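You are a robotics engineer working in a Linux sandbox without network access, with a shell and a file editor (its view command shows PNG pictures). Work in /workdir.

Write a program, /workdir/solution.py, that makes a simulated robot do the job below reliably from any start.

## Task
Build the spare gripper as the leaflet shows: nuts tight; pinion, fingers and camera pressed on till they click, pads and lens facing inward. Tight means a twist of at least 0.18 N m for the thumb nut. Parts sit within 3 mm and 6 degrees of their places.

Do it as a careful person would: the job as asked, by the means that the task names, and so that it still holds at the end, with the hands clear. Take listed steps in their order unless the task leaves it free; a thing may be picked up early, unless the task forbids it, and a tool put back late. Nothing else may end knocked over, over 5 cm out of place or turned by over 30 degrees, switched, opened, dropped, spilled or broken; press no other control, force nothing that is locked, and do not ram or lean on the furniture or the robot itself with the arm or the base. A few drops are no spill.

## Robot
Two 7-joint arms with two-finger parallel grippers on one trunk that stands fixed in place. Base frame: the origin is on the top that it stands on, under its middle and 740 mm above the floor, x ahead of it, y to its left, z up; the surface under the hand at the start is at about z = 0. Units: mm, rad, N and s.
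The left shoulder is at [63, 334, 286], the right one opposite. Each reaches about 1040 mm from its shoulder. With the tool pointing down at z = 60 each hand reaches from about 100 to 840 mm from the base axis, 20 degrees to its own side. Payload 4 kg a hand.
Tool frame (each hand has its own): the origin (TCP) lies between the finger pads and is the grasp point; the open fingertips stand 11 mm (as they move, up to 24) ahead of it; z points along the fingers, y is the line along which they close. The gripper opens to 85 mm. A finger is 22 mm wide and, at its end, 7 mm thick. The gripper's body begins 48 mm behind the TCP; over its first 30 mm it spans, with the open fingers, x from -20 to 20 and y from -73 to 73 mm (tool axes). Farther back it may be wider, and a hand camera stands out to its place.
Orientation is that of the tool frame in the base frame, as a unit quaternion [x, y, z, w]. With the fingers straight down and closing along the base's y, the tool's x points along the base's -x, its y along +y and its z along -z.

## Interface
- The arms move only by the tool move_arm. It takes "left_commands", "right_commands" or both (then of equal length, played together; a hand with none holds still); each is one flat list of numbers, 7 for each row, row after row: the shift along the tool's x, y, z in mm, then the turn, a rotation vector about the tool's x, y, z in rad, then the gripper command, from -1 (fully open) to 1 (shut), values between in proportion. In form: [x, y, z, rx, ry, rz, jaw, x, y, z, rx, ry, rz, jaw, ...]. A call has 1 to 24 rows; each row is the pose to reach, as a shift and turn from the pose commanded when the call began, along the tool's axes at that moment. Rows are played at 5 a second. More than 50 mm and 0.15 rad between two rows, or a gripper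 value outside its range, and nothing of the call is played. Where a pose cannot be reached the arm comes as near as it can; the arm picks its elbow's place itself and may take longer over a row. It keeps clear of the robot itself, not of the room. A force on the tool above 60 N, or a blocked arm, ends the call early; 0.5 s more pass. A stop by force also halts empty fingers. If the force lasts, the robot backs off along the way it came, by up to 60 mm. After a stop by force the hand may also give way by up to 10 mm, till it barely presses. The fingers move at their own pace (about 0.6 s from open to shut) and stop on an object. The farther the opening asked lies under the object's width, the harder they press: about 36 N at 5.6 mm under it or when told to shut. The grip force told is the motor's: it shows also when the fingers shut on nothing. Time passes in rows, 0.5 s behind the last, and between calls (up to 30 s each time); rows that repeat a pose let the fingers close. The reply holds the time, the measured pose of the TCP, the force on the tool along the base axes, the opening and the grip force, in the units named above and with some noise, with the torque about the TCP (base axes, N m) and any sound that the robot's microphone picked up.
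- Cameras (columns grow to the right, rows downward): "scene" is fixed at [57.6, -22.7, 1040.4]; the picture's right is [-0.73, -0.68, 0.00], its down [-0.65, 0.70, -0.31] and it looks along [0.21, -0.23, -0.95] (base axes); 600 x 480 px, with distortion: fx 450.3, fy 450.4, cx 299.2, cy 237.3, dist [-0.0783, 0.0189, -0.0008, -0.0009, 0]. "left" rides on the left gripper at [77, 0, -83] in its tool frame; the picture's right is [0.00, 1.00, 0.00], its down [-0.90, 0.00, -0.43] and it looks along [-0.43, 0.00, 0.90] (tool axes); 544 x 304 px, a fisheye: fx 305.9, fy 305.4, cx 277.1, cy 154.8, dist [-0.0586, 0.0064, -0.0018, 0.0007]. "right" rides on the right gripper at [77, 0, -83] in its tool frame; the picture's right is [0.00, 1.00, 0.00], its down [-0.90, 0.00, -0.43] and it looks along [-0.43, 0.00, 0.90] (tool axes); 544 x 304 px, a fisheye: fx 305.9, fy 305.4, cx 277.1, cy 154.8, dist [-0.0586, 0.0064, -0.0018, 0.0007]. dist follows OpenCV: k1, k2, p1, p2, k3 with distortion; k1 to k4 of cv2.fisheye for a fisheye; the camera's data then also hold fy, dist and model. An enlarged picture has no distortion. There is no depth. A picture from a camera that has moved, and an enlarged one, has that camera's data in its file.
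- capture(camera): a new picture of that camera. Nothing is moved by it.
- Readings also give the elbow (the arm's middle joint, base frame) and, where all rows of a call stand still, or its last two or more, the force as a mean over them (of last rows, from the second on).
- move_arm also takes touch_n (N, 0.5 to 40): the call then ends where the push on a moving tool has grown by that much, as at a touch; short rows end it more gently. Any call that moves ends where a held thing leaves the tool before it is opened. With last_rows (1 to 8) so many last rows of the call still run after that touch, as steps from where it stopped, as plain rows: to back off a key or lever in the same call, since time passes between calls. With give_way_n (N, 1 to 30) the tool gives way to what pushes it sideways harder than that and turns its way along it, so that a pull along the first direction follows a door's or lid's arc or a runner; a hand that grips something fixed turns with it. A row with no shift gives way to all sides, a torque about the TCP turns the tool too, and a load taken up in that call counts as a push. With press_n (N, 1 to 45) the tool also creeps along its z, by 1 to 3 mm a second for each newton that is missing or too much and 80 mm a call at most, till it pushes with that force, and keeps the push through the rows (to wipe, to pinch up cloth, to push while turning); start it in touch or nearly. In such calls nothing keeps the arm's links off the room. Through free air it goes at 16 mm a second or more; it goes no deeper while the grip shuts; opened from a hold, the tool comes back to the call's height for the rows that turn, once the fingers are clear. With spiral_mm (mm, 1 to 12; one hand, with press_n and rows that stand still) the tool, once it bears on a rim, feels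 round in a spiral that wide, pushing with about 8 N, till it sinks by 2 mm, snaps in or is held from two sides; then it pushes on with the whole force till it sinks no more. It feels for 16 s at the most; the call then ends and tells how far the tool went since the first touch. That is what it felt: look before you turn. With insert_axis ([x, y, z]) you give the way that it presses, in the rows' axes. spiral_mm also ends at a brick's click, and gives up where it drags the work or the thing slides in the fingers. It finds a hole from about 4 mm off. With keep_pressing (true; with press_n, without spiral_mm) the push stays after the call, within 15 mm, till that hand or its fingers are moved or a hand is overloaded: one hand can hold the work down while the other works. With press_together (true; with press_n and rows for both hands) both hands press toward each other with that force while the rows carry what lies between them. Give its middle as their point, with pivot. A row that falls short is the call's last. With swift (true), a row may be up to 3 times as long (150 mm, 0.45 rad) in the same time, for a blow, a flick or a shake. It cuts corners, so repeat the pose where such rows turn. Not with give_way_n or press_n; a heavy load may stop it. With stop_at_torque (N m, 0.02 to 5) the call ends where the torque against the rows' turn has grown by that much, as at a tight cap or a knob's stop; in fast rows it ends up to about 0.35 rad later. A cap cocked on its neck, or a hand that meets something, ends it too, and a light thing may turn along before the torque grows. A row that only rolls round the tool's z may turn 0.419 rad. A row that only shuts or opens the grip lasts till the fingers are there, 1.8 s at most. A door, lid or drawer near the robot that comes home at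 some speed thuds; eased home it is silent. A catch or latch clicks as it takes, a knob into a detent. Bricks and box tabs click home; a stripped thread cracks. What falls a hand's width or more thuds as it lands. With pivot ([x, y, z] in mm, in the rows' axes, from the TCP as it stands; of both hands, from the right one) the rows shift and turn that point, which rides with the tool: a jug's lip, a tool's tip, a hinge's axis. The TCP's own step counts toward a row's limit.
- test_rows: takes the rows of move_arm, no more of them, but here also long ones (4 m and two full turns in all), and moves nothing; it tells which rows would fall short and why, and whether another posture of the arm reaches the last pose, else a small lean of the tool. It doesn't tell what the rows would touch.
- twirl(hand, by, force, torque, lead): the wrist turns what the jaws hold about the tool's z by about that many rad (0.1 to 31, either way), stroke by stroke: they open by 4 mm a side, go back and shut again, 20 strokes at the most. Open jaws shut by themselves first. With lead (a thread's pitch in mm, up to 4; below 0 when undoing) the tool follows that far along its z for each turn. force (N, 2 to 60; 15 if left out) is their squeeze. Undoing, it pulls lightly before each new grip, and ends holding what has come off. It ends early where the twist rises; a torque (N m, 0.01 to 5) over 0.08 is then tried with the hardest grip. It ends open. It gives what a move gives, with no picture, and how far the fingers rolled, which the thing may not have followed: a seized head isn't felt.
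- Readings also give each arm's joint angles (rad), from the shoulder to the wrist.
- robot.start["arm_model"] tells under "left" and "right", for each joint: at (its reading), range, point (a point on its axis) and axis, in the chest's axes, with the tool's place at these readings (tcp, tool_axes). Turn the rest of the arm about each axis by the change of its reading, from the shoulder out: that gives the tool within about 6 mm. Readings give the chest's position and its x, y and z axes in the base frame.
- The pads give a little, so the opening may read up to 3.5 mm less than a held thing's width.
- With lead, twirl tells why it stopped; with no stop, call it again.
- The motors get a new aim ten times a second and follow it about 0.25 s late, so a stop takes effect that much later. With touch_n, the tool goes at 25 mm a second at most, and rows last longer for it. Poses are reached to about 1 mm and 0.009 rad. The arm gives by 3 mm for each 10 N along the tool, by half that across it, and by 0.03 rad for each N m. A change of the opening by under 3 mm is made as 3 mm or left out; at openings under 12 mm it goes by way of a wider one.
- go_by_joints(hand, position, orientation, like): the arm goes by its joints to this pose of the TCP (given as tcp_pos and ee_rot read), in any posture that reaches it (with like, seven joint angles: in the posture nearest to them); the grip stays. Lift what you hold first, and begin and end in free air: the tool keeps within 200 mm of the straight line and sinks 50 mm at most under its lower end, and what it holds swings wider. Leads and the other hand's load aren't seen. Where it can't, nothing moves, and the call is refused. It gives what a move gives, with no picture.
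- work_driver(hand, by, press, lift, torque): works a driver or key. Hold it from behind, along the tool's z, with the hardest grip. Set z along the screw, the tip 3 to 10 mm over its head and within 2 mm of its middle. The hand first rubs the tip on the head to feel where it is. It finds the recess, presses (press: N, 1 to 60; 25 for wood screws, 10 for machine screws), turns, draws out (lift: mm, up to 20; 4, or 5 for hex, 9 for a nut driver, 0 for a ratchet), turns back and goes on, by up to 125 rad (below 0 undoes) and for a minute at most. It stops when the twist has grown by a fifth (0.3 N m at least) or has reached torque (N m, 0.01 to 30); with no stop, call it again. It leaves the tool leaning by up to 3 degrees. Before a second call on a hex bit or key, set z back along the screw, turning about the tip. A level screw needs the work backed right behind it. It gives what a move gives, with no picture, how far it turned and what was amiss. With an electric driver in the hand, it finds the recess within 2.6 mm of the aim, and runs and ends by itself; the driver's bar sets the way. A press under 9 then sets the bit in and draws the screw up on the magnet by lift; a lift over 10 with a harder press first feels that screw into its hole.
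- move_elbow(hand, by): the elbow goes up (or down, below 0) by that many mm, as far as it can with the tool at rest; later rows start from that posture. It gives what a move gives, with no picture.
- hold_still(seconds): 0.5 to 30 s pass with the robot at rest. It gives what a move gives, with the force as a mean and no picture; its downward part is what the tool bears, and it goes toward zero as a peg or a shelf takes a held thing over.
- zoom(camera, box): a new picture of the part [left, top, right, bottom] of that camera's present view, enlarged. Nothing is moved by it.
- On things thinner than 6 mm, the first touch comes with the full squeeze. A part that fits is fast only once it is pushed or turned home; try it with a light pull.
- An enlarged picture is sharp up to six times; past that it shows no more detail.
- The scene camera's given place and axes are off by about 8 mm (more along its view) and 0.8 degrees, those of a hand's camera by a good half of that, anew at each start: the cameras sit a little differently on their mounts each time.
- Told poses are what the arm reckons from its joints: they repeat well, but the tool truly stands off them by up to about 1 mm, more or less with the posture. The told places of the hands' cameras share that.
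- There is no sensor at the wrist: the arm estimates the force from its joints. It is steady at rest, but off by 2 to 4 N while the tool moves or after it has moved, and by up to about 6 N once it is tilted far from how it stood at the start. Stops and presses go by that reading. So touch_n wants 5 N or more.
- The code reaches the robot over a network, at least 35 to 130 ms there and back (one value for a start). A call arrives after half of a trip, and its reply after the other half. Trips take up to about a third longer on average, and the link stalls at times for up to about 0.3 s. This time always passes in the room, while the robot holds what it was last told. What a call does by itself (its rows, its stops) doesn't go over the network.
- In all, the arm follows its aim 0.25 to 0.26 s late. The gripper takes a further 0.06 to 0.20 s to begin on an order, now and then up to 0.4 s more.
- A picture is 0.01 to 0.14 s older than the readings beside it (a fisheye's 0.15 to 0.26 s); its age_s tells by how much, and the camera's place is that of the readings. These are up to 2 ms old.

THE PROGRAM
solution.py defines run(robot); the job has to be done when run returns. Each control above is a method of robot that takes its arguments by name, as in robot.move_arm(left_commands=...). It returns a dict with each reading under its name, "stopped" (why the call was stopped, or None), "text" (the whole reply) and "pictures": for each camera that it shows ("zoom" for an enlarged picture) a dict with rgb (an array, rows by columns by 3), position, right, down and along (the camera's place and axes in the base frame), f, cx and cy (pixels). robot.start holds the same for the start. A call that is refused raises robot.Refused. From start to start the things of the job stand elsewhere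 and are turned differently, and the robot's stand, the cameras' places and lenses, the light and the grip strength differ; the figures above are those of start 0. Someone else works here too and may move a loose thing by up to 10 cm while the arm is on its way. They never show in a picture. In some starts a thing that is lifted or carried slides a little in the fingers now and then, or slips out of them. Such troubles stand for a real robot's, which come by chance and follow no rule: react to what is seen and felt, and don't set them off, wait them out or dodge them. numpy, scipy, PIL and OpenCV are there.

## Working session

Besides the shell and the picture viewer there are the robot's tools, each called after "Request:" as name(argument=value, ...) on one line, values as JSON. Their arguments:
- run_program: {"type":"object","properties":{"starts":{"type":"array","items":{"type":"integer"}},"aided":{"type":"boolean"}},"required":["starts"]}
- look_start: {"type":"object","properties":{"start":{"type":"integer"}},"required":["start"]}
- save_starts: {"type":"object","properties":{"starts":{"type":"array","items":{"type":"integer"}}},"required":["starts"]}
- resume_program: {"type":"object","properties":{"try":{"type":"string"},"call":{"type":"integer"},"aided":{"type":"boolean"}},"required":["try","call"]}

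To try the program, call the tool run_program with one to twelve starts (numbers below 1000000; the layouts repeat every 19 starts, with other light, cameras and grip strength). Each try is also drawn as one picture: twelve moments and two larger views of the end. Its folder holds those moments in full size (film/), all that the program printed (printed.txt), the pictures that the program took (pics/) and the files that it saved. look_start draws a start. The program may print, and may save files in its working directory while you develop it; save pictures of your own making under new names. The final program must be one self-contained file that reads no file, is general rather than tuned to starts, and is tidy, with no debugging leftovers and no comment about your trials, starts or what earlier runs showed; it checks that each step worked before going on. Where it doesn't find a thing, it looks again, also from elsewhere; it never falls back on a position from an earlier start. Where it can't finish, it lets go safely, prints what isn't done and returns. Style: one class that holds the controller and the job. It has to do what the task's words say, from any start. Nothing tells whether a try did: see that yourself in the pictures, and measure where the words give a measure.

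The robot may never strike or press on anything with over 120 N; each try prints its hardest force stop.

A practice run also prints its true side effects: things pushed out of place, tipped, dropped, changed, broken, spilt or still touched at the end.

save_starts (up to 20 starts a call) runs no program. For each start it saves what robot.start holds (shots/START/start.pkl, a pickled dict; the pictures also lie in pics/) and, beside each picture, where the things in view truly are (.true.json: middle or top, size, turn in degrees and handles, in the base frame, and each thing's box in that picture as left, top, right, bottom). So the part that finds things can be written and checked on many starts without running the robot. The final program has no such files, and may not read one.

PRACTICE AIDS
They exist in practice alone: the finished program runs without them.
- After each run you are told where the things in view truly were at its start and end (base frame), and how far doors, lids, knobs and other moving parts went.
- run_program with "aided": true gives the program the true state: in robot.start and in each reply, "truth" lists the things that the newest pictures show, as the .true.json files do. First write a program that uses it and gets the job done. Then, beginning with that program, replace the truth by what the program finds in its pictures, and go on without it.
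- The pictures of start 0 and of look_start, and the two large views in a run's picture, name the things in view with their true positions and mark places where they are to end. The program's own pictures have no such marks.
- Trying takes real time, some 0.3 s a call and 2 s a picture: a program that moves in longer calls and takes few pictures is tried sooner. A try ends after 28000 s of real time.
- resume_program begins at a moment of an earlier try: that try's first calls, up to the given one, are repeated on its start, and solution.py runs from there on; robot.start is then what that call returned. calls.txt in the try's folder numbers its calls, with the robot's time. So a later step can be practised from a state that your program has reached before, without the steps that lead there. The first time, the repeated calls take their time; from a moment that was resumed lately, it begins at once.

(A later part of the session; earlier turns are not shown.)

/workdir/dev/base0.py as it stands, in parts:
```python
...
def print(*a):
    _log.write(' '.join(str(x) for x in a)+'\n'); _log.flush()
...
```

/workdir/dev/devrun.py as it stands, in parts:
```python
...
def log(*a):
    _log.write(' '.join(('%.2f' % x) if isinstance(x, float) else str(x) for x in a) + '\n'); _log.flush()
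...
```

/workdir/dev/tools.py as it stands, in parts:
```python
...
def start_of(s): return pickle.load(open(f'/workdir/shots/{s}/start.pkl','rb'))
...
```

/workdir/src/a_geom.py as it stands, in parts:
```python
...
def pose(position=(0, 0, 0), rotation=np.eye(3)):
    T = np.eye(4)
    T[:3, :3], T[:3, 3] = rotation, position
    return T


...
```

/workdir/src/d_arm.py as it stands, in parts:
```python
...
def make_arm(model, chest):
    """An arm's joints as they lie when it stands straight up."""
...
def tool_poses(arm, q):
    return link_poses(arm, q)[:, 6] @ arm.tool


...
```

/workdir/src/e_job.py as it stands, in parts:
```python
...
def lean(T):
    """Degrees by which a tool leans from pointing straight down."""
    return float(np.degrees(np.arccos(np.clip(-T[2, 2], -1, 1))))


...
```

View /tmp/a.png

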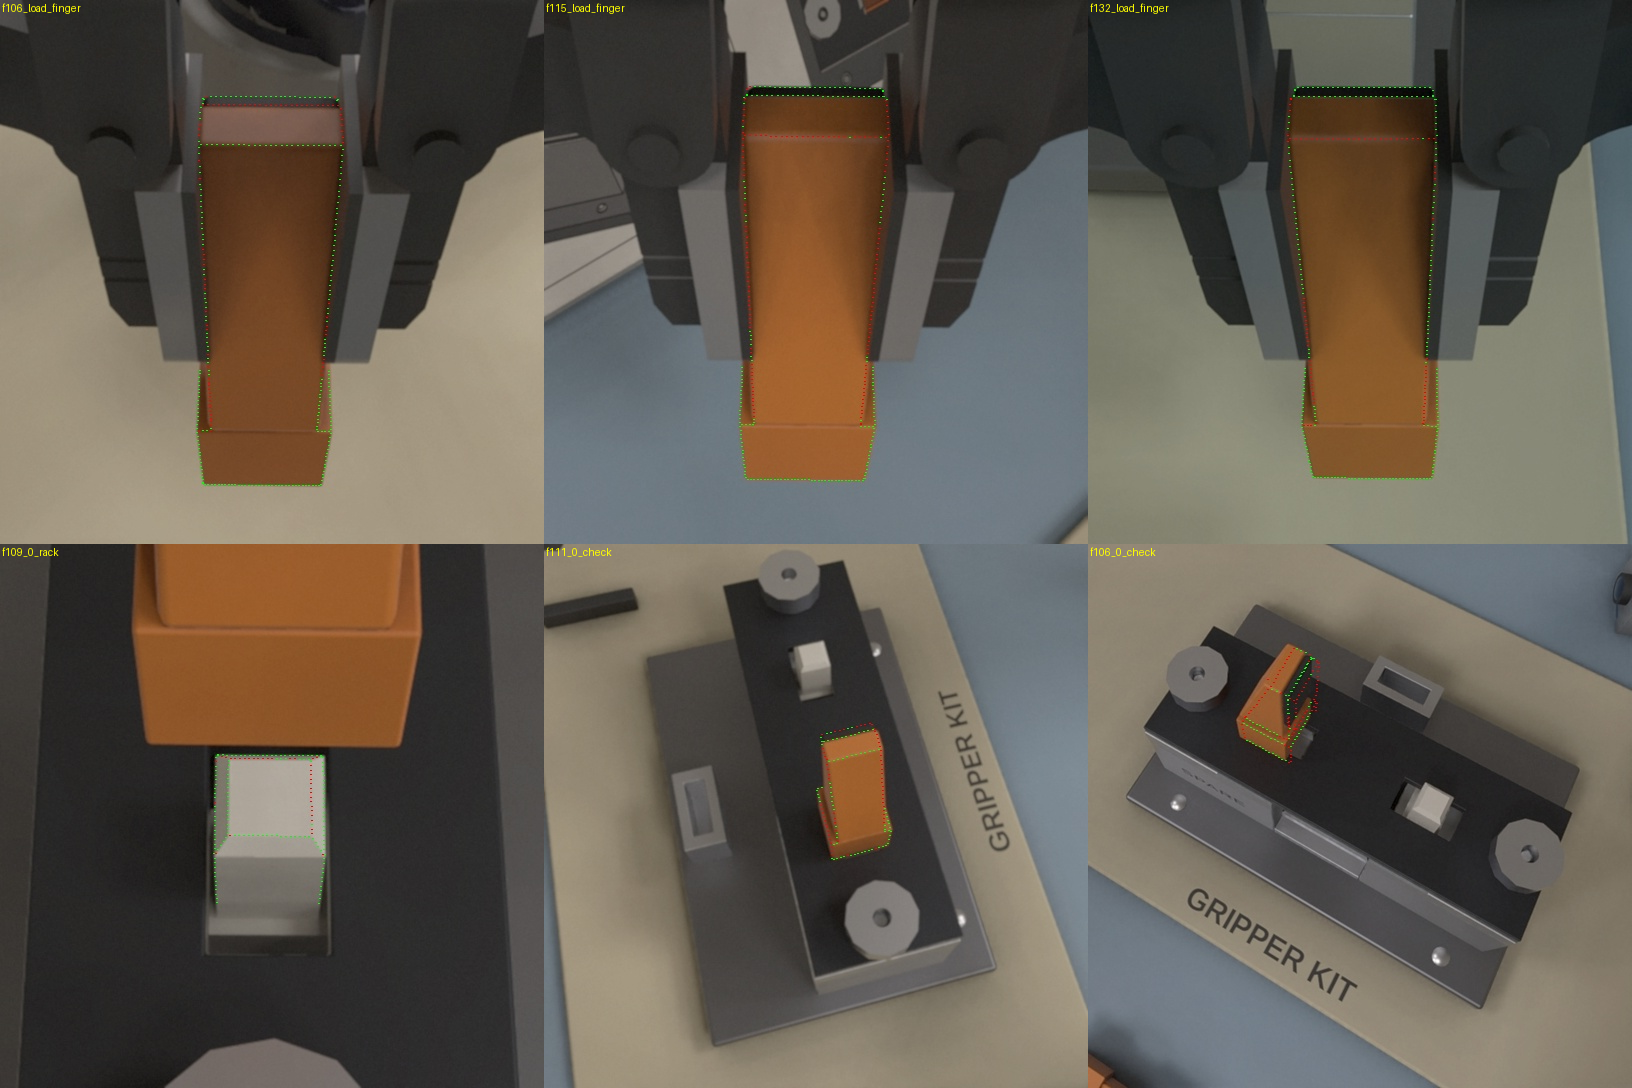

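```bash
cd /workdir && cat > /tmp/t.py <<'E'
exec(open('/workdir/dev/tools.py').read())
for f in sorted(glob.glob('runs/020_*/log.txt')):
    L=open(f).read().split('\n'); s=int(f.split('start')[1].split('/')[0]); S=start_of(s%19)
    chest=pose(S['chest position'],np.array(S['chest axes']).T)
    for i,l in enumerate(L):
        if l.startswith('SWING') and 'no way' in L[i-1]:
            h=l.split()[1]; a,b,c=[np.array(eval(x)) for x in re.findall(r'\[[^]]*\]',l)]; arm=make_arm(S['arm_model'][h],chest)
            P=tool_poses(arm,np.linspace(a,b,7)); print(s,h,[round(lean(T)) for T in P],P[:,2,3].round(),P[0,:3,3].round(),P[-1,:3,3].round(), np.linalg.norm(P[:,:3,3]-np.linspace(P[0,:3,3],P[-1,:3,3],7),axis=1).max().round())
E
python /tmp/t.py; grep -h 'go_by [lr]' runs/020_start*/log.txt | wc -l;  grep -h 'go_by [lr]' runs/020_start*/log.txt | sed 's/.* g [0-9.]* //' | sed 's/^\[[^]]*\]//' | sed 's/[0-9.]\+/N/g' | sort | uniq -c | sort -rn | head -5 | cut -c1-300; grep -h -B4 -A8 'found no way' runs/020_start2/log.txt | sed 's/ F .* g / /' | cut -c1-200
```

```text
0 left [43, 50, 56, 61, 66, 70, 73] [229. 267. 306. 342. 375. 404. 429.] [ 508. -143.  229.] [ 366. -209.  429.] 53.0
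0 left [43, 46, 48, 49, 50, 51, 51] [229. 224. 217. 206. 192. 174. 154.] [ 508. -143.  229.] [ 433. -385.  154.] 31.0
2 right [40, 37, 37, 38, 39, 40, 40] [121. 121. 129. 141. 156. 170. 182.] [ 500. -399.  121.] [ 633. -120.  182.] 77.0
4 left [45, 44, 42, 39, 38, 40, 45] [204. 180. 153. 127. 108. 100. 108.] [ 579. -118.  204.] [408. 181. 108.] 71.0
735
    734  
      1  heard: thud | stopped (right hand): the held thing left the tool; the commanded pose is now the measured one
  #603 1019.80 move_ r {'touch_n': 18} [207.29 -58.89  43.19] lean 55 39.10  
  #604 1021.50 move_ r  [205.69 -59.64 106.49] lean 55 38.70  
load 91 share 0.60 [-0.32 -0.02  1.76] [-0.59  1.21  0.53]
  #606 1024.00 go_by r  [416.24 -14.45 121.97] lean 40 38.30 [-0.42  0.59  0.26  2.07  1.93 -0.92  0.19] 
  #607 go_by_joints was refused: it found no way there; nothing moved
SWING right [-0.424, 0.592, 0.262, 2.07, 1.934, -0.915, 0.19] [0.557, 0.519, 0.123, 1.887, 1.177, 0.195, -0.029] [0.124, -0.346, 0.559, 1.721, 0.182, 1.712, -0.351]
TROUBLE first finger: go_by_joints was refused: it found no way there; nothing moved
SAVED trouble607 call 607
  #608 1025.10 hold_ r {'seconds': 0.5} [415.67 -14.6  121.67] lean 40 39.50  
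  #609 1029.50 go_by r  [-61.26 179.82 101.36] lean 54 38.80 [ 0.52  0.74 -0.06  2.38  1.02 -0.9   0.01] 
  #610 1029.50 test_ r  [-61.26 179.82 101.36] lean 54 38.80  every row is in reach
  #611 1030.70 hold_ r {'seconds': 0.5} [-60.91 180.18 101.56] lean 54 38.90  
load 92 share 0.72 [ 1.01 -0.17 -1.64] [-0.75 -1.64  0.6 ]
  #613 1032.40 move_ r  [-60.58 181.64  31.16] lean 56 38.60  
  #614 1033.80 move_ r {'touch_n': 6} [-60.79 182.    25.86] lean 56 38.70  stopped in row 3 (right hand): TOUCH
```

```bash
cd /workdir; wc -l src/* dev/*.py; cat src/a_geom.py src/b_models.py
```

```text
   160 src/a_geom.py
   172 src/b_models.py
   200 src/c_vision.py
   223 src/cc_find.py
   102 src/d_arm.py
   435 src/e_job.py
   147 src/ef_look.py
   359 src/f_work.py
   111 dev/base0.py
     4 dev/build.py
   111 dev/devrun.py
    16 dev/e1.py
    20 dev/e2.py
    12 dev/e3.py
    18 dev/e4.py
    33 dev/e5.py
     4 dev/ed.py
    42 dev/m_dims.py
    16 dev/m_gather.py
    22 dev/m_housing.py
    17 dev/m_housing2.py
    28 dev/m_pads.py
    27 dev/m_pads2.py
    41 dev/m_parts.py
    18 dev/mont.py
     8 dev/t1.py
    15 dev/t2.py
    15 dev/t3.py
    16 dev/t4.py
    23 dev/t5.py
    13 dev/t6.py
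     7 dev/t_bench.py
    19 dev/t_blob.py
    19 dev/t_leaf.py
    19 dev/t_rec.py
    66 dev/tools.py
     1 dev/x1.py
    23 dev/x2.py
     2 dev/x3.py
  2584 total
"""Builds the spare gripper: finds the parts with the hand cameras and fits them in the leaflet's order."""
import itertools
import re
from functools import lru_cache
from types import SimpleNamespace as Record

import cv2
import numpy as np
from scipy import ndimage
from scipy.spatial import ConvexHull, cKDTree
from scipy.spatial.transform import Rotation

X, Y, Z = np.eye(3)


# ---------------------------------------------------------------- poses (4 x 4 matrices, mm)

def unit(v):
    return v / np.maximum(np.linalg.norm(v, axis=-1, keepdims=True), 1e-12)


def pose(position=(0, 0, 0), rotation=np.eye(3)):
    T = np.eye(4)
    T[:3, :3], T[:3, 3] = rotation, position
    return T


def shift(x=0.0, y=0.0, z=0.0):
    return pose((x, y, z))


def turn(axis, degrees):
    return pose(rotation=Rotation.from_rotvec(np.radians(degrees) * unit(np.asarray(axis, float))).as_matrix())


def twist(step):
    """The pose given by a shift and a rotation vector."""
    return pose(step[:3], Rotation.from_rotvec(step[3:6]).as_matrix())


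def twist_of(T):
    return np.r_[T[:3, 3], Rotation.from_matrix(T[:3, :3]).as_rotvec()]


def inverse(T):
    return pose(-T[:3, :3].T @ T[:3, 3], T[:3, :3].T)


def apply(T, points):
    return np.asarray(points, float) @ T[:3, :3].T + T[:3, 3]


def angle(a, b):
    """Degrees between two directions."""
    return float(np.degrees(np.arccos(np.clip(unit(a) @ unit(b), -1, 1))))


def gap(A, B):
    """Distance (mm) and angle (degrees) between two poses."""
    step = twist_of(inverse(A) @ B)
    return np.linalg.norm(step[:3]), np.degrees(np.linalg.norm(step[3:]))


def heading(T):
    return float(np.degrees(np.arctan2(T[1, 0], T[0, 0])))


def aligning(a, b):
    """The smallest turn that takes direction a to direction b."""
    axis = np.cross(a, b)
    if np.linalg.norm(axis) < 1e-9:
        axis = np.cross(a, X if abs(unit(a)[0]) < 0.9 else Y)
    return turn(axis, angle(a, b))


# ---------------------------------------------------------------- shapes made of convex solids

def slab(x0, x1, y0, y1, z):
    return [[x0, y0, z], [x1, y0, z], [x1, y1, z], [x0, y1, z]]


def box(x0, x1, y0, y1, z0, z1, top=0.0, foot=0.0, steep=1.0):
    """Corners of a box whose upper or lower rim may be chamfered."""
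    corners = slab(x0, x1, y0, y1, z0 + steep * foot) + slab(x0, x1, y0, y1, z1 - steep * top)
    for c, z in ((top, z1), (foot, z0)):
        if c:
            corners += slab(x0 + c, x1 - c, y0 + c, y1 - c, z)
    return np.array(corners, float)


def lathe(levels, x=0.0, y=0.0, sides=16):
    """Corners of a round solid, given as (radius, height) pairs."""
    a = np.arange(sides) * 2 * np.pi / sides
    return np.concatenate([np.c_[x + r * np.cos(a), y + r * np.sin(a), np.full(sides, z)] for r, z in levels])


def disc(r, z0, z1, x=0.0, y=0.0, sides=16):
    return lathe([(r, z0), (r, z1)], x, y, sides)


def shape(solids):
    """A shape from (corners, paint) pairs: its face planes, and its edges as pairs of corner numbers."""
    planes, starts, paints, edges, frames, count = [], [], [], [], [], 0
    for corners, paint in solids:
        hull = ConvexHull(corners)
        faces = np.array([e for i, e in enumerate(hull.equations)
                          if not (np.abs(hull.equations[:i] - e).max(1) < 1e-4).any()])
        on = np.abs(corners @ faces[:, :3].T + faces[:, 3]) < 1e-3
        shared = on.astype(int) @ on.T
        pairs = np.argwhere(np.triu(shared, 1) >= 2)
        edges += list(count + pairs)
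        frames.append(np.concatenate([np.linspace(a, b, 2 + int(np.linalg.norm(b - a) / 4)) for a, b in corners[pairs]]))
        starts.append(len(planes))
        planes += list(faces)
        paints += [paint] * len(faces)
        count += len(corners)
    corners = np.concatenate([c for c, _ in solids])
    beads = np.unique(np.concatenate(frames).round(1), axis=0)
    low, high = corners.min(0), corners.max(0)
    return Record(solids=solids, corners=corners, planes=np.array(planes), starts=np.array(starts),
                  paints=np.array(paints), edges=np.array(edges), frames=frames, beads=beads,
                  low=low, high=high, middle=(low + high) / 2, radius=np.linalg.norm(high - low) / 2)


def cast(form, origin, rays):
    """Where rays from one origin first meet a shape: the multiple of each ray (inf for a miss) and the face."""
    slope = (rays @ form.planes[:, :3].T).astype(np.float32)
    slope[np.abs(slope) < 1e-7] = 1e-7
    t = -(form.planes[:, :3] @ origin + form.planes[:, 3]).astype(np.float32) / slope
    entering = np.where(slope < 0, t, -np.inf)
    enter = np.maximum.reduceat(entering, form.starts, axis=1)
    leave = np.minimum.reduceat(np.where(slope > 0, t, np.inf), form.starts, axis=1)
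    enter[(enter > leave) | (enter <= 0)] = np.inf
    first, reach = enter.argmin(1), enter.min(1)
    owner = np.searchsorted(form.starts, np.arange(len(form.planes)), side="right") - 1
    return reach, np.where(owner == first[:, None], entering, -np.inf).argmax(1)


def clearance(form, T, points, enough):
    """How far points lie outside of a shape at pose T, at least; negative inside, and rough beyond `enough`."""
    local = (points - T[:3, 3]) @ T[:3, :3]
    room = np.linalg.norm(local - np.clip(local, form.low, form.high), axis=-1)
    near = room < enough
    if near.any():
        heights = form.planes[:, :3] @ local[near].T + form.planes[:, 3:]
        faces = np.maximum.reduceat(heights, form.starts, axis=0).min(0)
        room[near] = np.where(room[near] > 0, np.maximum(room[near], faces), faces)
    return room


def apart(form, T, things, enough=6.0):
    """The narrowest gap between a shape at pose T and the things, up to `enough`."""
    least = enough
    for thing in things:
        if np.linalg.norm(apply(T, form.middle) - apply(thing.T, thing.form.middle)) < form.radius + thing.form.radius:
            least = min(least, clearance(thing.form, thing.T, apply(T, form.beads), enough).min(),
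                        clearance(form, T, apply(thing.T, thing.form.beads), enough).min())
    return least


# ---------------------------------------------------------------- the kit
# The housing's frame: origin on the table under the motor's axis, x along the racks, y toward the bracket.

HALF = turn(Z, 180)
OVER = turn(X, 180)


def moved(T, solids):
    return [(apply(T, corners), paint) for corners, paint in solids]


def doubled(solids):
    """Solids together with their copies half a turn round z."""
    return solids + moved(HALF, solids)


def hold(centre, across, width, depths):
    """A place to grip: the axis that the jaws close along, and how far past the centre their tips may go."""
    return Record(T=pose(centre, np.c_[np.cross(across, -Z if across[2] == 0 else X), across,
                                       -Z if across[2] == 0 else X]), width=width, depths=depths)


def kind(name, solids, holds, alike=(np.eye(4),), body=None, floors=(3,)):
    """A kind of part.

    alike lists the turns that leave it the same, body is a plainer shape for keeping clear, and floors are the
    heights that it may lie at: on the bench, or in a stand of its own.
    """
    form = shape(body or solids)
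    counts = np.ceil((form.high - form.low) / 29)
    cell = (form.high - form.low) / counts
    balls = form.low + cell * (np.array(list(np.ndindex(*counts.astype(int)))) + 0.5)
    return Record(name=name, look=shape(solids), paint=solids[0][1], form=form, holds=holds, alike=list(alike),
                  balls=balls, ball_radius=np.linalg.norm(cell) / 2, top=(0, 0, form.high[2]),
                  period=360 / sum(same[2, 2] > 0 for same in alike), floors=floors)


def wheel(count, height):
    return [turn(Z, 360 * k / count) @ flip for flip in (np.eye(4), shift(z=height) @ OVER) for k in range(count)]


STUD_X, SOCKET_Y, MAT_TOP = 74.1, 60.1, 6.0
HOUSING = shape([(c, "metal") for c in (
    box(-94.6, 94.6, -49.3, 74.1, MAT_TOP, 18), box(-22.9, 22.9, -28, 28, 18, 23.6),
    box(-17.9, -12.5, 51.2, 69.1, 18, 41.6), box(12.5, 17.9, 51.2, 69.1, 18, 41.6),
    box(-12.5, 12.5, 51.2, 55.7, 18, 41.6), box(-12.5, 12.5, 64.5, 69.1, 18, 41.6))] + doubled([(c, "metal") for c in (
        box(22.9, 86, -28, 28, 18, 61.8), box(48.8, 86, -28, 28, 61.8, 72), box(22.5, 49.9, 24, 28, 61.8, 72, top=1),
        box(22.5, 49.9, -28, -24, 61.8, 72, top=1), box(22.5, 49.9, -13, -7.55, 61.8, 69, top=1),
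        box(-22.9, 22.9, 15.5, 20.6, 23.6, 30.5, top=1), lathe([(3, 72), (3, 86.2), (2, 87.2)], x=STUD_X))]))

MOTOR = kind("motor", [(box(-22, 22, -15, 15, 0, 35.2, foot=1.5, steep=1.5), "dark"), (disc(7.1, 35.2, 38.2), "steel"),
                       (lathe([(3, 38.2), (3, 45), (2, 46.4)]), "steel")]
             + doubled([(box(-17.1, 17.1, 15, 15.05, 13.3, 25.6), "label")]),
             [hold((x, 0, 24), Y, 30, (9, 3)) for x in (0, -9, 9)] + [hold((0, 0, 20), X, 44, (9, 3))],
             [np.eye(4), HALF])
TOOTH = np.array([[x, y, z] for z in (0, 9) for x, y in ((11.3, -1.46), (11.3, 1.46), (13.27, 0.54), (13.27, -0.54))])
PINION = kind("pinion", [(disc(11.6, 0, 9, sides=20), "brass"), (disc(3.3, -0.03, 9.03), "hole")]
              + [(apply(turn(Z, 18 * k), TOOTH), "brass") for k in range(20)],
              [hold((0, 0, 4.5), Y, 26, (3, 1.5, 0, -1.5))], wheel(20, 9), [(disc(13, 0, 9, sides=20), "brass")])
RACK = kind("rack", [(box(-8, 76.1, -23.6, -13.2, 0, 9.1, foot=1), "cream"), (box(-8, 8.1, -14.2, 7.1, 0, 9.1, foot=1), "cream"),
                     (box(-6, 6, -6, 6, 9.1, 32.1, top=1.45, steep=1.6), "cream")],
            [hold((0, 0, 21), axis, 12, (9, 6, 3)) for axis in (Y, X)] + [hold((36, -17.7, 4.5), Y, 11.6, (3, 1, -1))])
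COVER = kind("cover", [(box(-86, 86, -27.8, 27.8, 0, 5), "dark")]
             + doubled([(disc(3.8, -0.03, 5.03, x=STUD_X), "hole"), (box(20.4, 47.7, -7.3, 7.3, -0.03, 5.03), "hole")]),
             [hold((0, 0, 2.5), Y, 56, (7, 4, 1.2, -0.5))], wheel(2, 5), floors=(18, 3))
NUT = kind("nut", [(disc(13.1, 5, 16, sides=12), "steel"), (disc(7, 0, 5), "steel"), (disc(3.3, -0.03, 16.03), "hole")],
           [hold((0, 0, 9), apply(turn(Z, 15), Y), 25.2, (6.5, 4.5, 2.5, 0.5))], wheel(12, 16)[:12])
FINGER = kind("finger", [(box(-10.9, 10.9, -10.9, 10.9, 0, 20.8), "orange"), (box(8.9, 11.7, -8.4, 8.4, 36.3, 66.6), "dark"),
                         (np.array(slab(-10.85, 8.9, -8.6, 8.6, 20.8) + slab(2.1, 8.9, -8.6, 8.6, 67.7)), "orange"),
                         (box(-6.4, 6.4, -6.4, 6.4, -0.03, 1), "hole")],
              [hold((3, 0, 46), Y, 17.7, (13, 6))] + [hold((0, 0, 13), axis, 22, (7, 4, 1)) for axis in (X, Y)])
BRACKET = kind("bracket", [(box(-12, 12, -4, 4, 0, 65), "blue"), (box(-6, 6, -4, 4, 65, 75, top=1.15, steep=1.6), "blue")],
               [hold((0, 0, 52), X, 24, (12, 2.5, 0)), hold((0, 0, 52), Y, 8, (12,))], [np.eye(4), HALF],
               floors=(9, 3))
CAMERA = kind("camera", [(box(-18.9, 18.9, -11.9, 11.9, 0, 29.9), "grey"), (box(-6.4, 6.4, -4.4, 4.4, -0.03, 1), "hole"),
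                         (apply(shift(z=18) @ turn(X, 90), disc(9, 11.9, 17, sides=24)), "dark")],
              [hold((0, 0, 16), X, 38, (9, 4)), hold((0, 0, 15), Z, 30, (9, 4))])

KINDS = {k.name: k for k in (MOTOR, PINION, RACK, COVER, NUT, FINGER, BRACKET, CAMERA)}


@lru_cache(maxsize=None)
def rests(name):
    """The poses in which a kind of part can lie on a level top, with its middle over the origin."""
    kind, found = KINDS[name], []
    solids = [corners for corners, paint in kind.form.solids if paint != "hole"]
    corners = np.concatenate(solids)
    centre = np.average([c.mean(0) for c in solids], 0, [ConvexHull(c).volume for c in solids])
    for plane in sorted(ConvexHull(corners).equations, key=lambda plane: plane[2]):
        T = aligning(plane[:3], -Z)
        points = apply(T, corners)
        foot = ConvexHull(points[points[:, 2] < points[:, 2].min() + 0.1, :2], qhull_options="QJ")
        steady = (foot.equations @ np.r_[apply(T, centre)[:2], 1]).max() < -0.7
        if steady and all(angle(same[:3, :3] @ plane[:3], -P[2, :3]) > 8 for P in found for same in kind.alike):
            found.append(shift(*-apply(T, kind.form.middle)[:2], -points[:, 2].min()) @ T)
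    return found


def nearest_alike(kind, T, wanted):
    """The same pose of a part, named so that it lies nearest to a wanted one."""
    return max((T @ same for same in kind.alike), key=lambda P: np.trace(P[:3, :3].T @ wanted[:3, :3]))


def step(name, part, seat, entry, on=None, button=None, thread=0.0):
    """A step of the leaflet.

    The seat is given in the frame of the housing, or of the part of the step named by `on`. The part meets its
    guides `entry` over the seat, is clicked home by a push on its `button`, or is screwed down by `thread`.
    """
    return Record(name=name, kind=part, seat=seat, entry=entry, on=on, button=button, thread=thread)


STEPS = [step("motor", MOTOR, shift(z=24), 48),
         step("pinion", PINION, shift(z=38.4), 9, "motor", (0, 0, 9)),
         step("first rack", RACK, shift(-34, 0, 62), 11),
         step("second rack", RACK, HALF @ shift(-34, 0, 62), 11),
         step("cover", COVER, shift(z=72), 22),
         step("first nut", NUT, shift(STUD_X, 0, 77), 5, thread=6),
         step("second nut", NUT, shift(-STUD_X, 0, 77), 5, thread=6),
         step("first finger", FINGER, shift(z=16), 16, "first rack", (5.5, 0, 67.6)),
         step("second finger", FINGER, shift(z=16), 16, "second rack", (5.5, 0, 67.6)),
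         step("bracket", BRACKET, shift(0, SOCKET_Y, 18), 24),
         step("camera", CAMERA, shift(z=65), 10, "bracket", (0, 0, 30))]

# The bench round the housing, as (x0, x1, y0, y1): its top, the kit's mat and the mat of the kit next to it.
TABLE, MAT, NEXT_MAT = (-1200, 565, -337, 563), (-290, 290, -87, 133), (-950, -330, -85, 133)
BOUNDS = [shape([(c, "bench")]) for c in (
    box(-1200, 600, -400, 600, -60, 0), box(*MAT, 0, MAT_TOP), box(*NEXT_MAT, 0, MAT_TOP),
    box(-1200, 660, 570, 630, 0, 1500), box(590, 650, -900, 630, 0, 1500))]
RAILS = shape([(box(x, x + 10, 73, 127, MAT_TOP, 17.5), "bench") for x in (135, 235)])
FITTINGS = [shape([(c, "bench")]) for c in (
    box(222, 258, 7.5, 33.5, MAT_TOP, 24), box(-377, -346, -79, 128, 0, 25), box(-367, -356, -74, 124, 0, 152),
    box(-950, -377, -85, 133, 0, 45), box(-835, -405, 350, 560, 0, 270))]
LEAFLET = shape([(np.array(slab(-210, 210, -97, 97, 0) + slab(-210, 210, 36, 42, 266)), "paper")])
ROUND_LEAFLET = shape([(np.array(slab(-218, 218, -102, 105, 0) + slab(-218, 218, 31, 50, 272)), "paper")])


# ---------------------------------------------------------------- the robot's shape

def tip(width):
    """How far the fingertips stand ahead of the TCP at an opening."""
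    return np.sqrt(57.15 ** 2 - (width / 2 - 5.5) ** 2) - 32.8


def pad_solids(width):
    rim = [(s * x, z + tip(width)) for x, z in ((11, -37.5), (11, -3), (10.1, -0.9), (8, 0)) for s in (1, -1)]
    return [(np.array([[x, width / 2 + y, z] for y in sides for x, z in rim]), paint)
            for sides, paint in (((0, 1.55), "dark"), ((1.55, 6.6), "steel"))]


@lru_cache(maxsize=None)
def hand_shape(width):
    """The hand in the tool's frame, at an opening."""
    y, z, out = width / 2, tip(width), 63 + width / 8.5
    links = slab(-14, 14, y + 2, y + 18, z - 38) + slab(-14, 14, y + 2, y + 31, z - 44)
    links += slab(-19, 19, 10, out, -65) + slab(-19, 19, 10, out, -88)
    return shape(doubled(pad_solids(width) + [(box(-7.5, 7.5, y + 6, y + 13.5, z - 40, z - 6), "dark"),
                                              (np.array(links), "dark")])
                 + [(c, "dark") for c in (box(-20, 20, -40, 40, -100, -46), disc(40, -230, -85, sides=10),
                                          box(-56, -32, -18, 18, -118, -80), box(62, 97, -15, 15, -115, -78),
                                          box(35, 80, -46, 46, -165, -138))])


MAST = [shape([(c, "robot")]) for c in (
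    disc(52, 0, 88, sides=12), box(-115, 72, -35, 35, 86, 112),
    np.array(slab(-22, 22, -22, 22, 105) + slab(-240, -196, -22, 22, 980)), box(-260, 120, -70, 70, 960, 1150))]
PEDESTAL = shape([(disc(50, 0, 215, sides=12), "robot"), (disc(64, 215, 340, sides=12), "robot")])
LIMB = shape([(lathe([(30, -58), (62, -24), (62, 24), (30, 58)], sides=8), "robot")])
CAMERA_TURN = Rotation.from_euler("xyz", (-25.5, 0, 90), degrees=True).as_matrix()
CAMERA_PLACE = pose((77, 0, -82.5), CAMERA_TURN)
```

```bash
cd /workdir; cat src/f_work.py
```

```text
    # ------------------------------------------------------------ measuring

    def sight_housing(self, views):
        """Takes the housing, with all that is fitted to it, to be where these pictures show it."""
        fit = self.refine(self.housing, self.site, views, [1, 1, 0.7, 0.1, 0.1, 0.3], (3, 2, 1, 0.7, 0.5))
        change = (fit.T if fit.share > 0.5 and gap(fit.T, self.site)[0] < 4 else self.site) @ inverse(self.housing.T)
        for thing in [self.housing, *self.placed.values()]:
            thing.T = change @ thing.T

    def measure_load(self):
        """Measures how the part lies between the jaws."""
        part, grip = self.load.part, self.load.grip
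        view = self.shoot(apply(self.tool() @ inverse(grip), part.form.corners), 20)
        centre = shift(z=tip(view.width) - 8)
        spin = np.abs(grip[2, :3]) if len(part.kind.alike) > 4 else np.zeros(3)
        stiffness = 1 / np.r_[2.5, 0.2, 2.5, np.radians(np.maximum([0.5, 5, 0.5], 8 * spin))] ** 2

        def place(numbers, _):
            return view.tool @ centre @ twist(numbers) @ inverse(centre) @ inverse(grip), view.T

        def fit(x, z, pitch):
            start = [x, 0, z, 0, np.radians(pitch), 0]
            return fit_edges(part.kind.look, [view], place, start, stiffness, (3, 2, 1, 0.5, 0.3, 0.2))

        numbers, share, _ = fit(0, 0, 0)
        if share < 0.72:
            slid = [fit(*start) for start in itertools.product((-4, 0, 4), (0, 4, 8), (-12, 0, 12))]
            numbers, share, _ = max(slid + [(numbers, share + 0.03, None)], key=lambda result: result[1])
        if share < 0.45:
            raise RuntimeError(f"the {part.kind.name} lies askew in the jaws")
        self.load.grip = inverse(place(numbers, view)[0]) @ view.tool
        return view, numbers, share

    def seat_of(self, step):
        return (self.placed[step.on] if step.on else self.housing).T @ step.seat

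    def sight_base(self, step):
        """Measures the fitted part that a step builds on, if the camera sees enough of it."""
        base = self.placed[step.on]
        top = base.form.corners[base.form.corners[:, 2] > base.form.high[2] - 12]
        tilt = 1.5 if base.kind is BRACKET else 0.02
        fit = self.refine(base, base.T, [self.shoot(apply(base.T, top), 25)], [1, 1, 0.02, tilt, tilt, 0.5], (2, 1, 0.5, 0.3))
        if fit.share > 0.55:
            base.T = fit.T

    # ------------------------------------------------------------ taking and putting

    def take(self, part, plan):
        """Grips a part and lifts it."""
        self.hover(plan.take)
        self.set_jaws(plan.grip.width + TAKE_SPREAD)
        view = self.shoot(apply(part.T, part.form.corners), 20)
        fit = self.refine(part, part.T, [view], [1, 1, 0.15, 0.3, 0.3, 1], (3, 1.5, 0.8, 0.5, 0.3))
        if fit.share < 0.5:
            self.failed.pop()
            raise RuntimeError(f"the {part.kind.name} is not where it was")
        part.T = fit.T @ plan.take.same
        goal = part.T @ plan.grip.T
        if not (self.glide(shift(*min(part.form.high[2] + 8, 35) * upward(goal)) @ goal)
                and self.glide(goal, 5, touch_n=10)):
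            raise RuntimeError(f"the hand met something on its way down to the {part.kind.name}")
        off = twist_of(inverse(goal) @ self.tool())[:3]
        self.set_jaws(0)
        if not -4 < self.width() - plan.grip.width < 2:
            raise RuntimeError(f"the jaws did not close on the {part.kind.name} as planned")
        self.load = Record(part=part, grip=plan.grip.T @ shift(off[0], 0, off[2]), width=self.width())
        if not (self.glide(shift(*12 * upward(goal)) @ goal, 5, touch_n=18) and self.glide(plan.take.hover, 12)
                and self.holding()):
            raise RuntimeError(f"the {part.kind.name} did not come up with the hand")
        self.measure_load()
        self.failed.pop()

    def holding(self):
        return self.load is not None and abs(self.width() - self.load.width) < 2.5

    def let_go(self):
        self.load.part.T = self.tool() @ inverse(self.load.grip)
        width, self.load = self.width(), None
        self.set_jaws(width + 1 + SPREAD)

    def line_up(self, target):
        """The tool's pose that sets the part in the jaws on a target, and the way down to it."""
        part = self.load.part
        held = self.tool() @ inverse(self.load.grip)
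        target = nearest_alike(part.kind, target, held)
        if len(part.kind.alike) > 4:
            target = target @ turn(Z, heading(inverse(target) @ held))
        way = self.access(self.hand, shift(z=1) @ target @ self.load.grip, self.load.width, SPREAD, self.things(),
                          self.load)
        if not way:
            raise RuntimeError(f"the {part.kind.name} has slid too far in the jaws")
        return target @ self.load.grip

    def height_over(self, goal):
        return self.tool()[2, 3] - goal[2, 3]

    def press(self, force, seconds, **options):
        """Pushes straight down."""
        self.play([self.aim[self.hand]] * round(5 * seconds), press_n=force,
                  insert_axis=(-self.aim[self.hand][2, :3]).tolist(), **options)

    def lower(self, goal, entry):
        """Lowers the tool with care to a little under a pose, or till it touches."""
        if not self.glide(shift(z=entry + 4) @ goal, 15):
            raise RuntimeError("the hand met something on its way down")
        self.glide(shift(z=-2.5) @ goal, 4, touch_n=6)

    def set_down(self, way, target):
        """Stands the part in the jaws on the bench and leaves it there."""
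        self.hover(way)
        self.settle()
        self.measure_load()
        goal = self.line_up(target)
        self.lower(goal, 4)
        if self.height_over(goal) > 4 or not self.holding():
            raise RuntimeError("the spot for setting down is not free")
        self.let_go()
        self.glide(way.hover)
        self.failed.pop()

    def insert(self, step, way):
        """Guides the part in the jaws into its seat, feeling for the opening if need be, and lets go."""
        self.hover(way)
        allowed = 3.0 if step.button or step.thread else 2.0
        for _ in range(3):
            self.settle()
            self.measure_load()
            self.sight_housing([self.shoot()])
            if step.on:
                self.sight_base(step)
            goal = shift(z=step.thread) @ self.line_up(self.seat_of(step))
            self.lower(goal, step.entry)
            for options in ({}, {"spiral_mm": 2.5}):
                if self.height_over(goal) > allowed and self.holding():
                    self.press(8, 1.6, **options)
            if not self.holding():
                raise RuntimeError(f"the {step.kind.name} slipped out of the jaws")
            if self.height_over(goal) <= allowed:
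                self.let_go()
                self.glide(shift(z=-step.thread) @ way.hover if step.thread else way.hover)
                self.failed.pop()
                return
            self.glide(shift(z=step.entry + 4) @ goal, 10)
            self.glide(way.hover)
        raise RuntimeError(f"the {step.kind.name} does not go in")

    def push(self, part, button, forces):
        """Presses on a part with the shut fingertips, harder each time, till it clicks."""
        top, things, found = apply(part.T, button), self.things(), []
        for pitch in (0, 10, 20, 30, 40):
            for hand, yaw, side in itertools.product(HANDS, range(0, 360, 30), (1, -1) if pitch else (0,)):
                T = shift(*top + 2 * Z) @ turn(Z, yaw) @ OVER @ turn(Y, side * pitch) @ shift(8 * side, 0, -tip(0))
                way = self.access(hand, T, 0, 0, things)
                if way:
                    found.append((pitch / 10 + (way.costs + self.effort(hand, way.q)).min(), way))
            if found and min(cost for cost, _ in found) < pitch / 10 + 2.5:
                break
        if not found:
            raise RuntimeError(f"no way to press on the {part.kind.name}")
        way = min(found, key=lambda pair: pair[0])[1]
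        self.hover(way)
        self.set_jaws(0)
        self.lower(shift(z=-4) @ way.T, 4)
        for force in forces:
            self.press(force, 1.2)
            if self.clicked:
                break
        self.glide(way.hover)
        self.set_jaws(OPEN)
        self.failed.pop()

    # ------------------------------------------------------------ nuts

    def plan_strokes(self, nut, seat):
        """The way down to a nut from which the hand can turn it farthest, and that turn to either side."""
        things, best = self.things(nut), Record(cost=np.inf)
        for pitch, side, hand in itertools.product((0, 12, 18, 24, 30, 36), (1, -1), HANDS):
            if pitch / 12 > best.cost or side < 0 == pitch:
                continue
            depth = 6.5 - 7 * np.sin(np.radians(pitch))
            grip = shift(z=9) @ OVER @ turn(Y, side * pitch) @ shift(z=depth - tip(25))
            poses = [seat @ turn(Z, yaw) @ grip for yaw in range(0, 360, 15)]
            rings = [postures(self.arms[hand], T) for T in poses]
            rings = [q[self.room(hand, q, things, whole=False) > 15]
                     if len(q) and self.hand_room(T, 25 + SPREAD, things) > 0.5 else q[:0] for q, T in zip(rings, poses)]
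            for k, T in enumerate(poses):
                way = len(rings[k]) and self.access(hand, T, 25, SPREAD, things)
                if way:
                    start = way.q[way.costs.argmin()]
                    way.q, way.costs = way.q[[way.costs.argmin()]], np.array([way.cost])
                    sweep = 15 * min(chain(start, [rings[(k + s * n) % 24] for n in range(7)]) - 1 for s in (1, -1))
                    cost = pitch / 12 + 150 / max(sweep, 1e-3) + way.cost / 2 + 0.7 * (hand != self.hand)
                    if sweep >= 15 and cost < best.cost:
                        best = Record(cost=cost, way=way, sweep=min(sweep, 85))
        if best.cost == np.inf:
            raise RuntimeError("no room to turn the nut")
        return best.way, best.sweep

    def tighten(self, nut, step):
        """Runs a nut down its stud stroke by stroke, till it stands against the hardest grip twice running."""
        way, sweep = self.plan_strokes(nut, self.seat_of(step))
        before = self.housing.T
        self.hover(way)
        self.set_jaws(25 + SPREAD)
        self.sight_housing([self.shoot()])
        middle = shift(z=0.8) @ self.housing.T @ inverse(before) @ way.T
        axis = shift(*self.seat_of(step)[:3, 3])
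        stride = 22 if lean(middle) < 1 else 8

        def arc(first, last):
            angles = np.linspace(first, last, 2 + int(abs(last - first) / stride))[1:]
            return [axis @ shift(z=a / 200) @ turn(Z, a) @ inverse(axis) @ middle for a in angles]

        if not (self.glide(shift(z=24) @ middle) and self.glide(middle, 5, touch_n=10)):
            raise RuntimeError("the hand met something on its way down to the nut")
        while not (self.reachable(arc(0, sweep)) and self.reachable(arc(0, -sweep))):
            sweep -= 15
            if sweep < 15:
                raise RuntimeError("the arm cannot turn the nut")
        at, turned, stood = 0.0, 0.0, 0
        while stood < 2:
            if turned > 360 * (step.thread + 3):
                raise RuntimeError("the nut turns without getting tight")
            self.play(arc(at, sweep))
            self.set_jaws(0)
            if abs(self.width() - 25.5) > 2.5:
                raise RuntimeError("the nut is not between the jaws")
            at, widths = sweep, []
            for end in (20 - sweep, 10 - sweep, -sweep):
                stopped = not self.play(arc(at, end), stop_at_torque=TIGHT_TORQUE) and self.now["stopped"]
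                at = heading(self.tool() @ inverse(middle))
                widths.append(self.width())
                if stopped:
                    break
            stood = stood + 1 if stopped or np.ptp(widths) > 0.55 else 0
            turned += sweep - at
            self.set_jaws(25 + SPREAD)
        self.play(arc(at, 0))
        self.glide(way.hover)
        self.failed.pop()

    # ------------------------------------------------------------ the job

    def check(self, part, step):
        """Measures a part against its seat from two sides: how far its middle is off, or None if it isn't there."""
        self.set_jaws(OPEN)
        views, points = [], apply(self.seat_of(step), part.form.corners[part.form.corners[:, 2] > part.form.high[2] - 20])
        for _ in range(2):
            self.go_look(points, 250, views, (part,))
            self.settle()
            views.append(self.shoot(np.r_[points, apply(self.housing.T, HOUSING.corners)]))
        self.sight_housing(views)
        seat = nearest_alike(part.kind, self.seat_of(step), part.T)
        spins = (0, 1 / 3, 2 / 3) if len(part.kind.alike) > 4 else (0,)
        fit = max((self.refine(part, shift(z=height) @ seat @ turn(Z, spin * part.kind.period), views, [2, 2, 3, 2, 2, 4],
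                               (2, 1, 0.7, 0.5)) for height, spin in itertools.product((0, 3, 6), spins)), key=merit)
        if fit.share < 0.5:
            return None
        part.T = nearest_alike(part.kind, fit.T, self.seat_of(step))
        return apply(inverse(self.seat_of(step)) @ part.T, part.form.middle) - part.form.middle

    def fit_part(self, step):
        """Takes a part of the step's kind to its seat."""
        while True:
            part = self.locate(step)
            plan = self.plan(part, shift(z=step.thread) @ self.seat_of(step))
            self.take(part, plan)
            if gap(plan.target, self.seat_of(step))[0] < 15:
                break
            part.regrips += 1
            self.set_down(plan.put, plan.target)
            if part.regrips > 5:
                raise RuntimeError(f"the {step.kind.name} cannot be gripped the right way")
        self.clicked = False
        self.insert(step, plan.put)
        return part

    def do(self, step):
        """Carries out a step of the leaflet, or goes on with it if its part already stands over its seat."""
        off = self.check(self.begun, step) if self.begun else None
        if off is None or np.linalg.norm(off[:2]) > 2.5:
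            self.begun = None
            self.begun, off = self.fit_part(step), np.zeros(3)
        part = self.begun
        if step.thread:
            self.tighten(part, step)
        elif step.button and not self.clicked or off[2] > LOOSE:
            self.push(part, step.button or part.kind.top, (22, 32, 44) if step.button else (12,))
        off = self.check(part, step)
        if off is None or np.linalg.norm(off[:2]) > 2.5 or abs(off[2]) > LOOSE:
            self.misfits += 1
            if self.misfits % 2 == 0 and not (self.clicked or step.thread):
                self.begun = None
            raise RuntimeError(f"the {step.name} does not sit in its place")
        self.placed[step.name], self.begun, self.misfits = part, None, 0

    def back_off(self):
        """After a mishap: lifts the hand clear, and sets down what it still holds."""
        self.settle()
        self.aim[self.hand] = self.tool()
        if self.load and not self.holding():
            self.load.part.T, self.load = shift(*self.tool()[:2, 3], 0), None
        if not self.load:
            self.set_jaws(max(self.width() + SPREAD, 25))
        for _ in range(6):
            if self.room(self.hand, self.joints()[None], self.things(), self.load)[0] > MARGIN:
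                break
            self.glide(shift(*25 * upward(self.tool())) @ self.aim[self.hand], 10)
        if self.load:
            part, grip = self.load.part, Record(T=self.load.grip, width=self.load.width)
            held = self.tool() @ inverse(grip.T)
            rest = max(rests(part.kind.name), key=lambda T: nearest_alike(part.kind, T, held)[2, :3] @ held[2, :3])
            targets = [shift(*spot) @ turn(Z, yaw) @ rest for spot in self.free_spots(part) for yaw in range(0, 360, 45)]
            for drop in (0, 3, 7, 12):
                found = [(way, T) for T in shift(z=drop) @ np.reshape(targets, (-1, 4, 4))
                         for way in self.ways(self.hand, part, grip, T, SPREAD, TAKE_WEIGHT)]
                if found:
                    return self.set_down(*min(found, key=lambda pair: pair[0].total + self.effort(self.hand, pair[0].q).min()))
            raise RuntimeError(f"no place to set the {part.kind.name} down")

    def get_ready(self):
        """Measures both cameras, and finds the kit and its parts."""
        if not self.rest:
            for hand in HANDS:
                self.calibrate(hand)
        if not self.parts:
            self.find_kit()
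        self.lost_at = self.site[:3, 3]
        self.survey(KINDS.values(), self.lost_at)

    def withdraw(self):
        for hand, q in self.rest.items():
            self.travel(hand, q)

    def attempt(self, name, action, *arguments):
        """Runs an action, anew after each mishap; tells whether it worked."""
        self.failed, self.shunned = [], []
        for _ in range(ATTEMPTS):
            try:
                if self.troubled:
                    self.back_off()
                self.troubled = True
                action(*arguments)
                self.troubled = False
                return True
            except RuntimeError as trouble:
                self.report(f"{name}: {trouble}")
        return False

    def build(self):
        """Does the whole job, and takes the hands clear."""
        if self.attempt("getting ready", self.get_ready):
            all(self.attempt(step.name, self.do, step) for step in STEPS)
        self.attempt("clearing the hands", self.withdraw)
        left = [step.name for step in STEPS if step.name not in self.placed]
        self.report("Not done: " + ", ".join(left) if left else "The gripper is built.")

    def report(self, text):
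        print(text)
```

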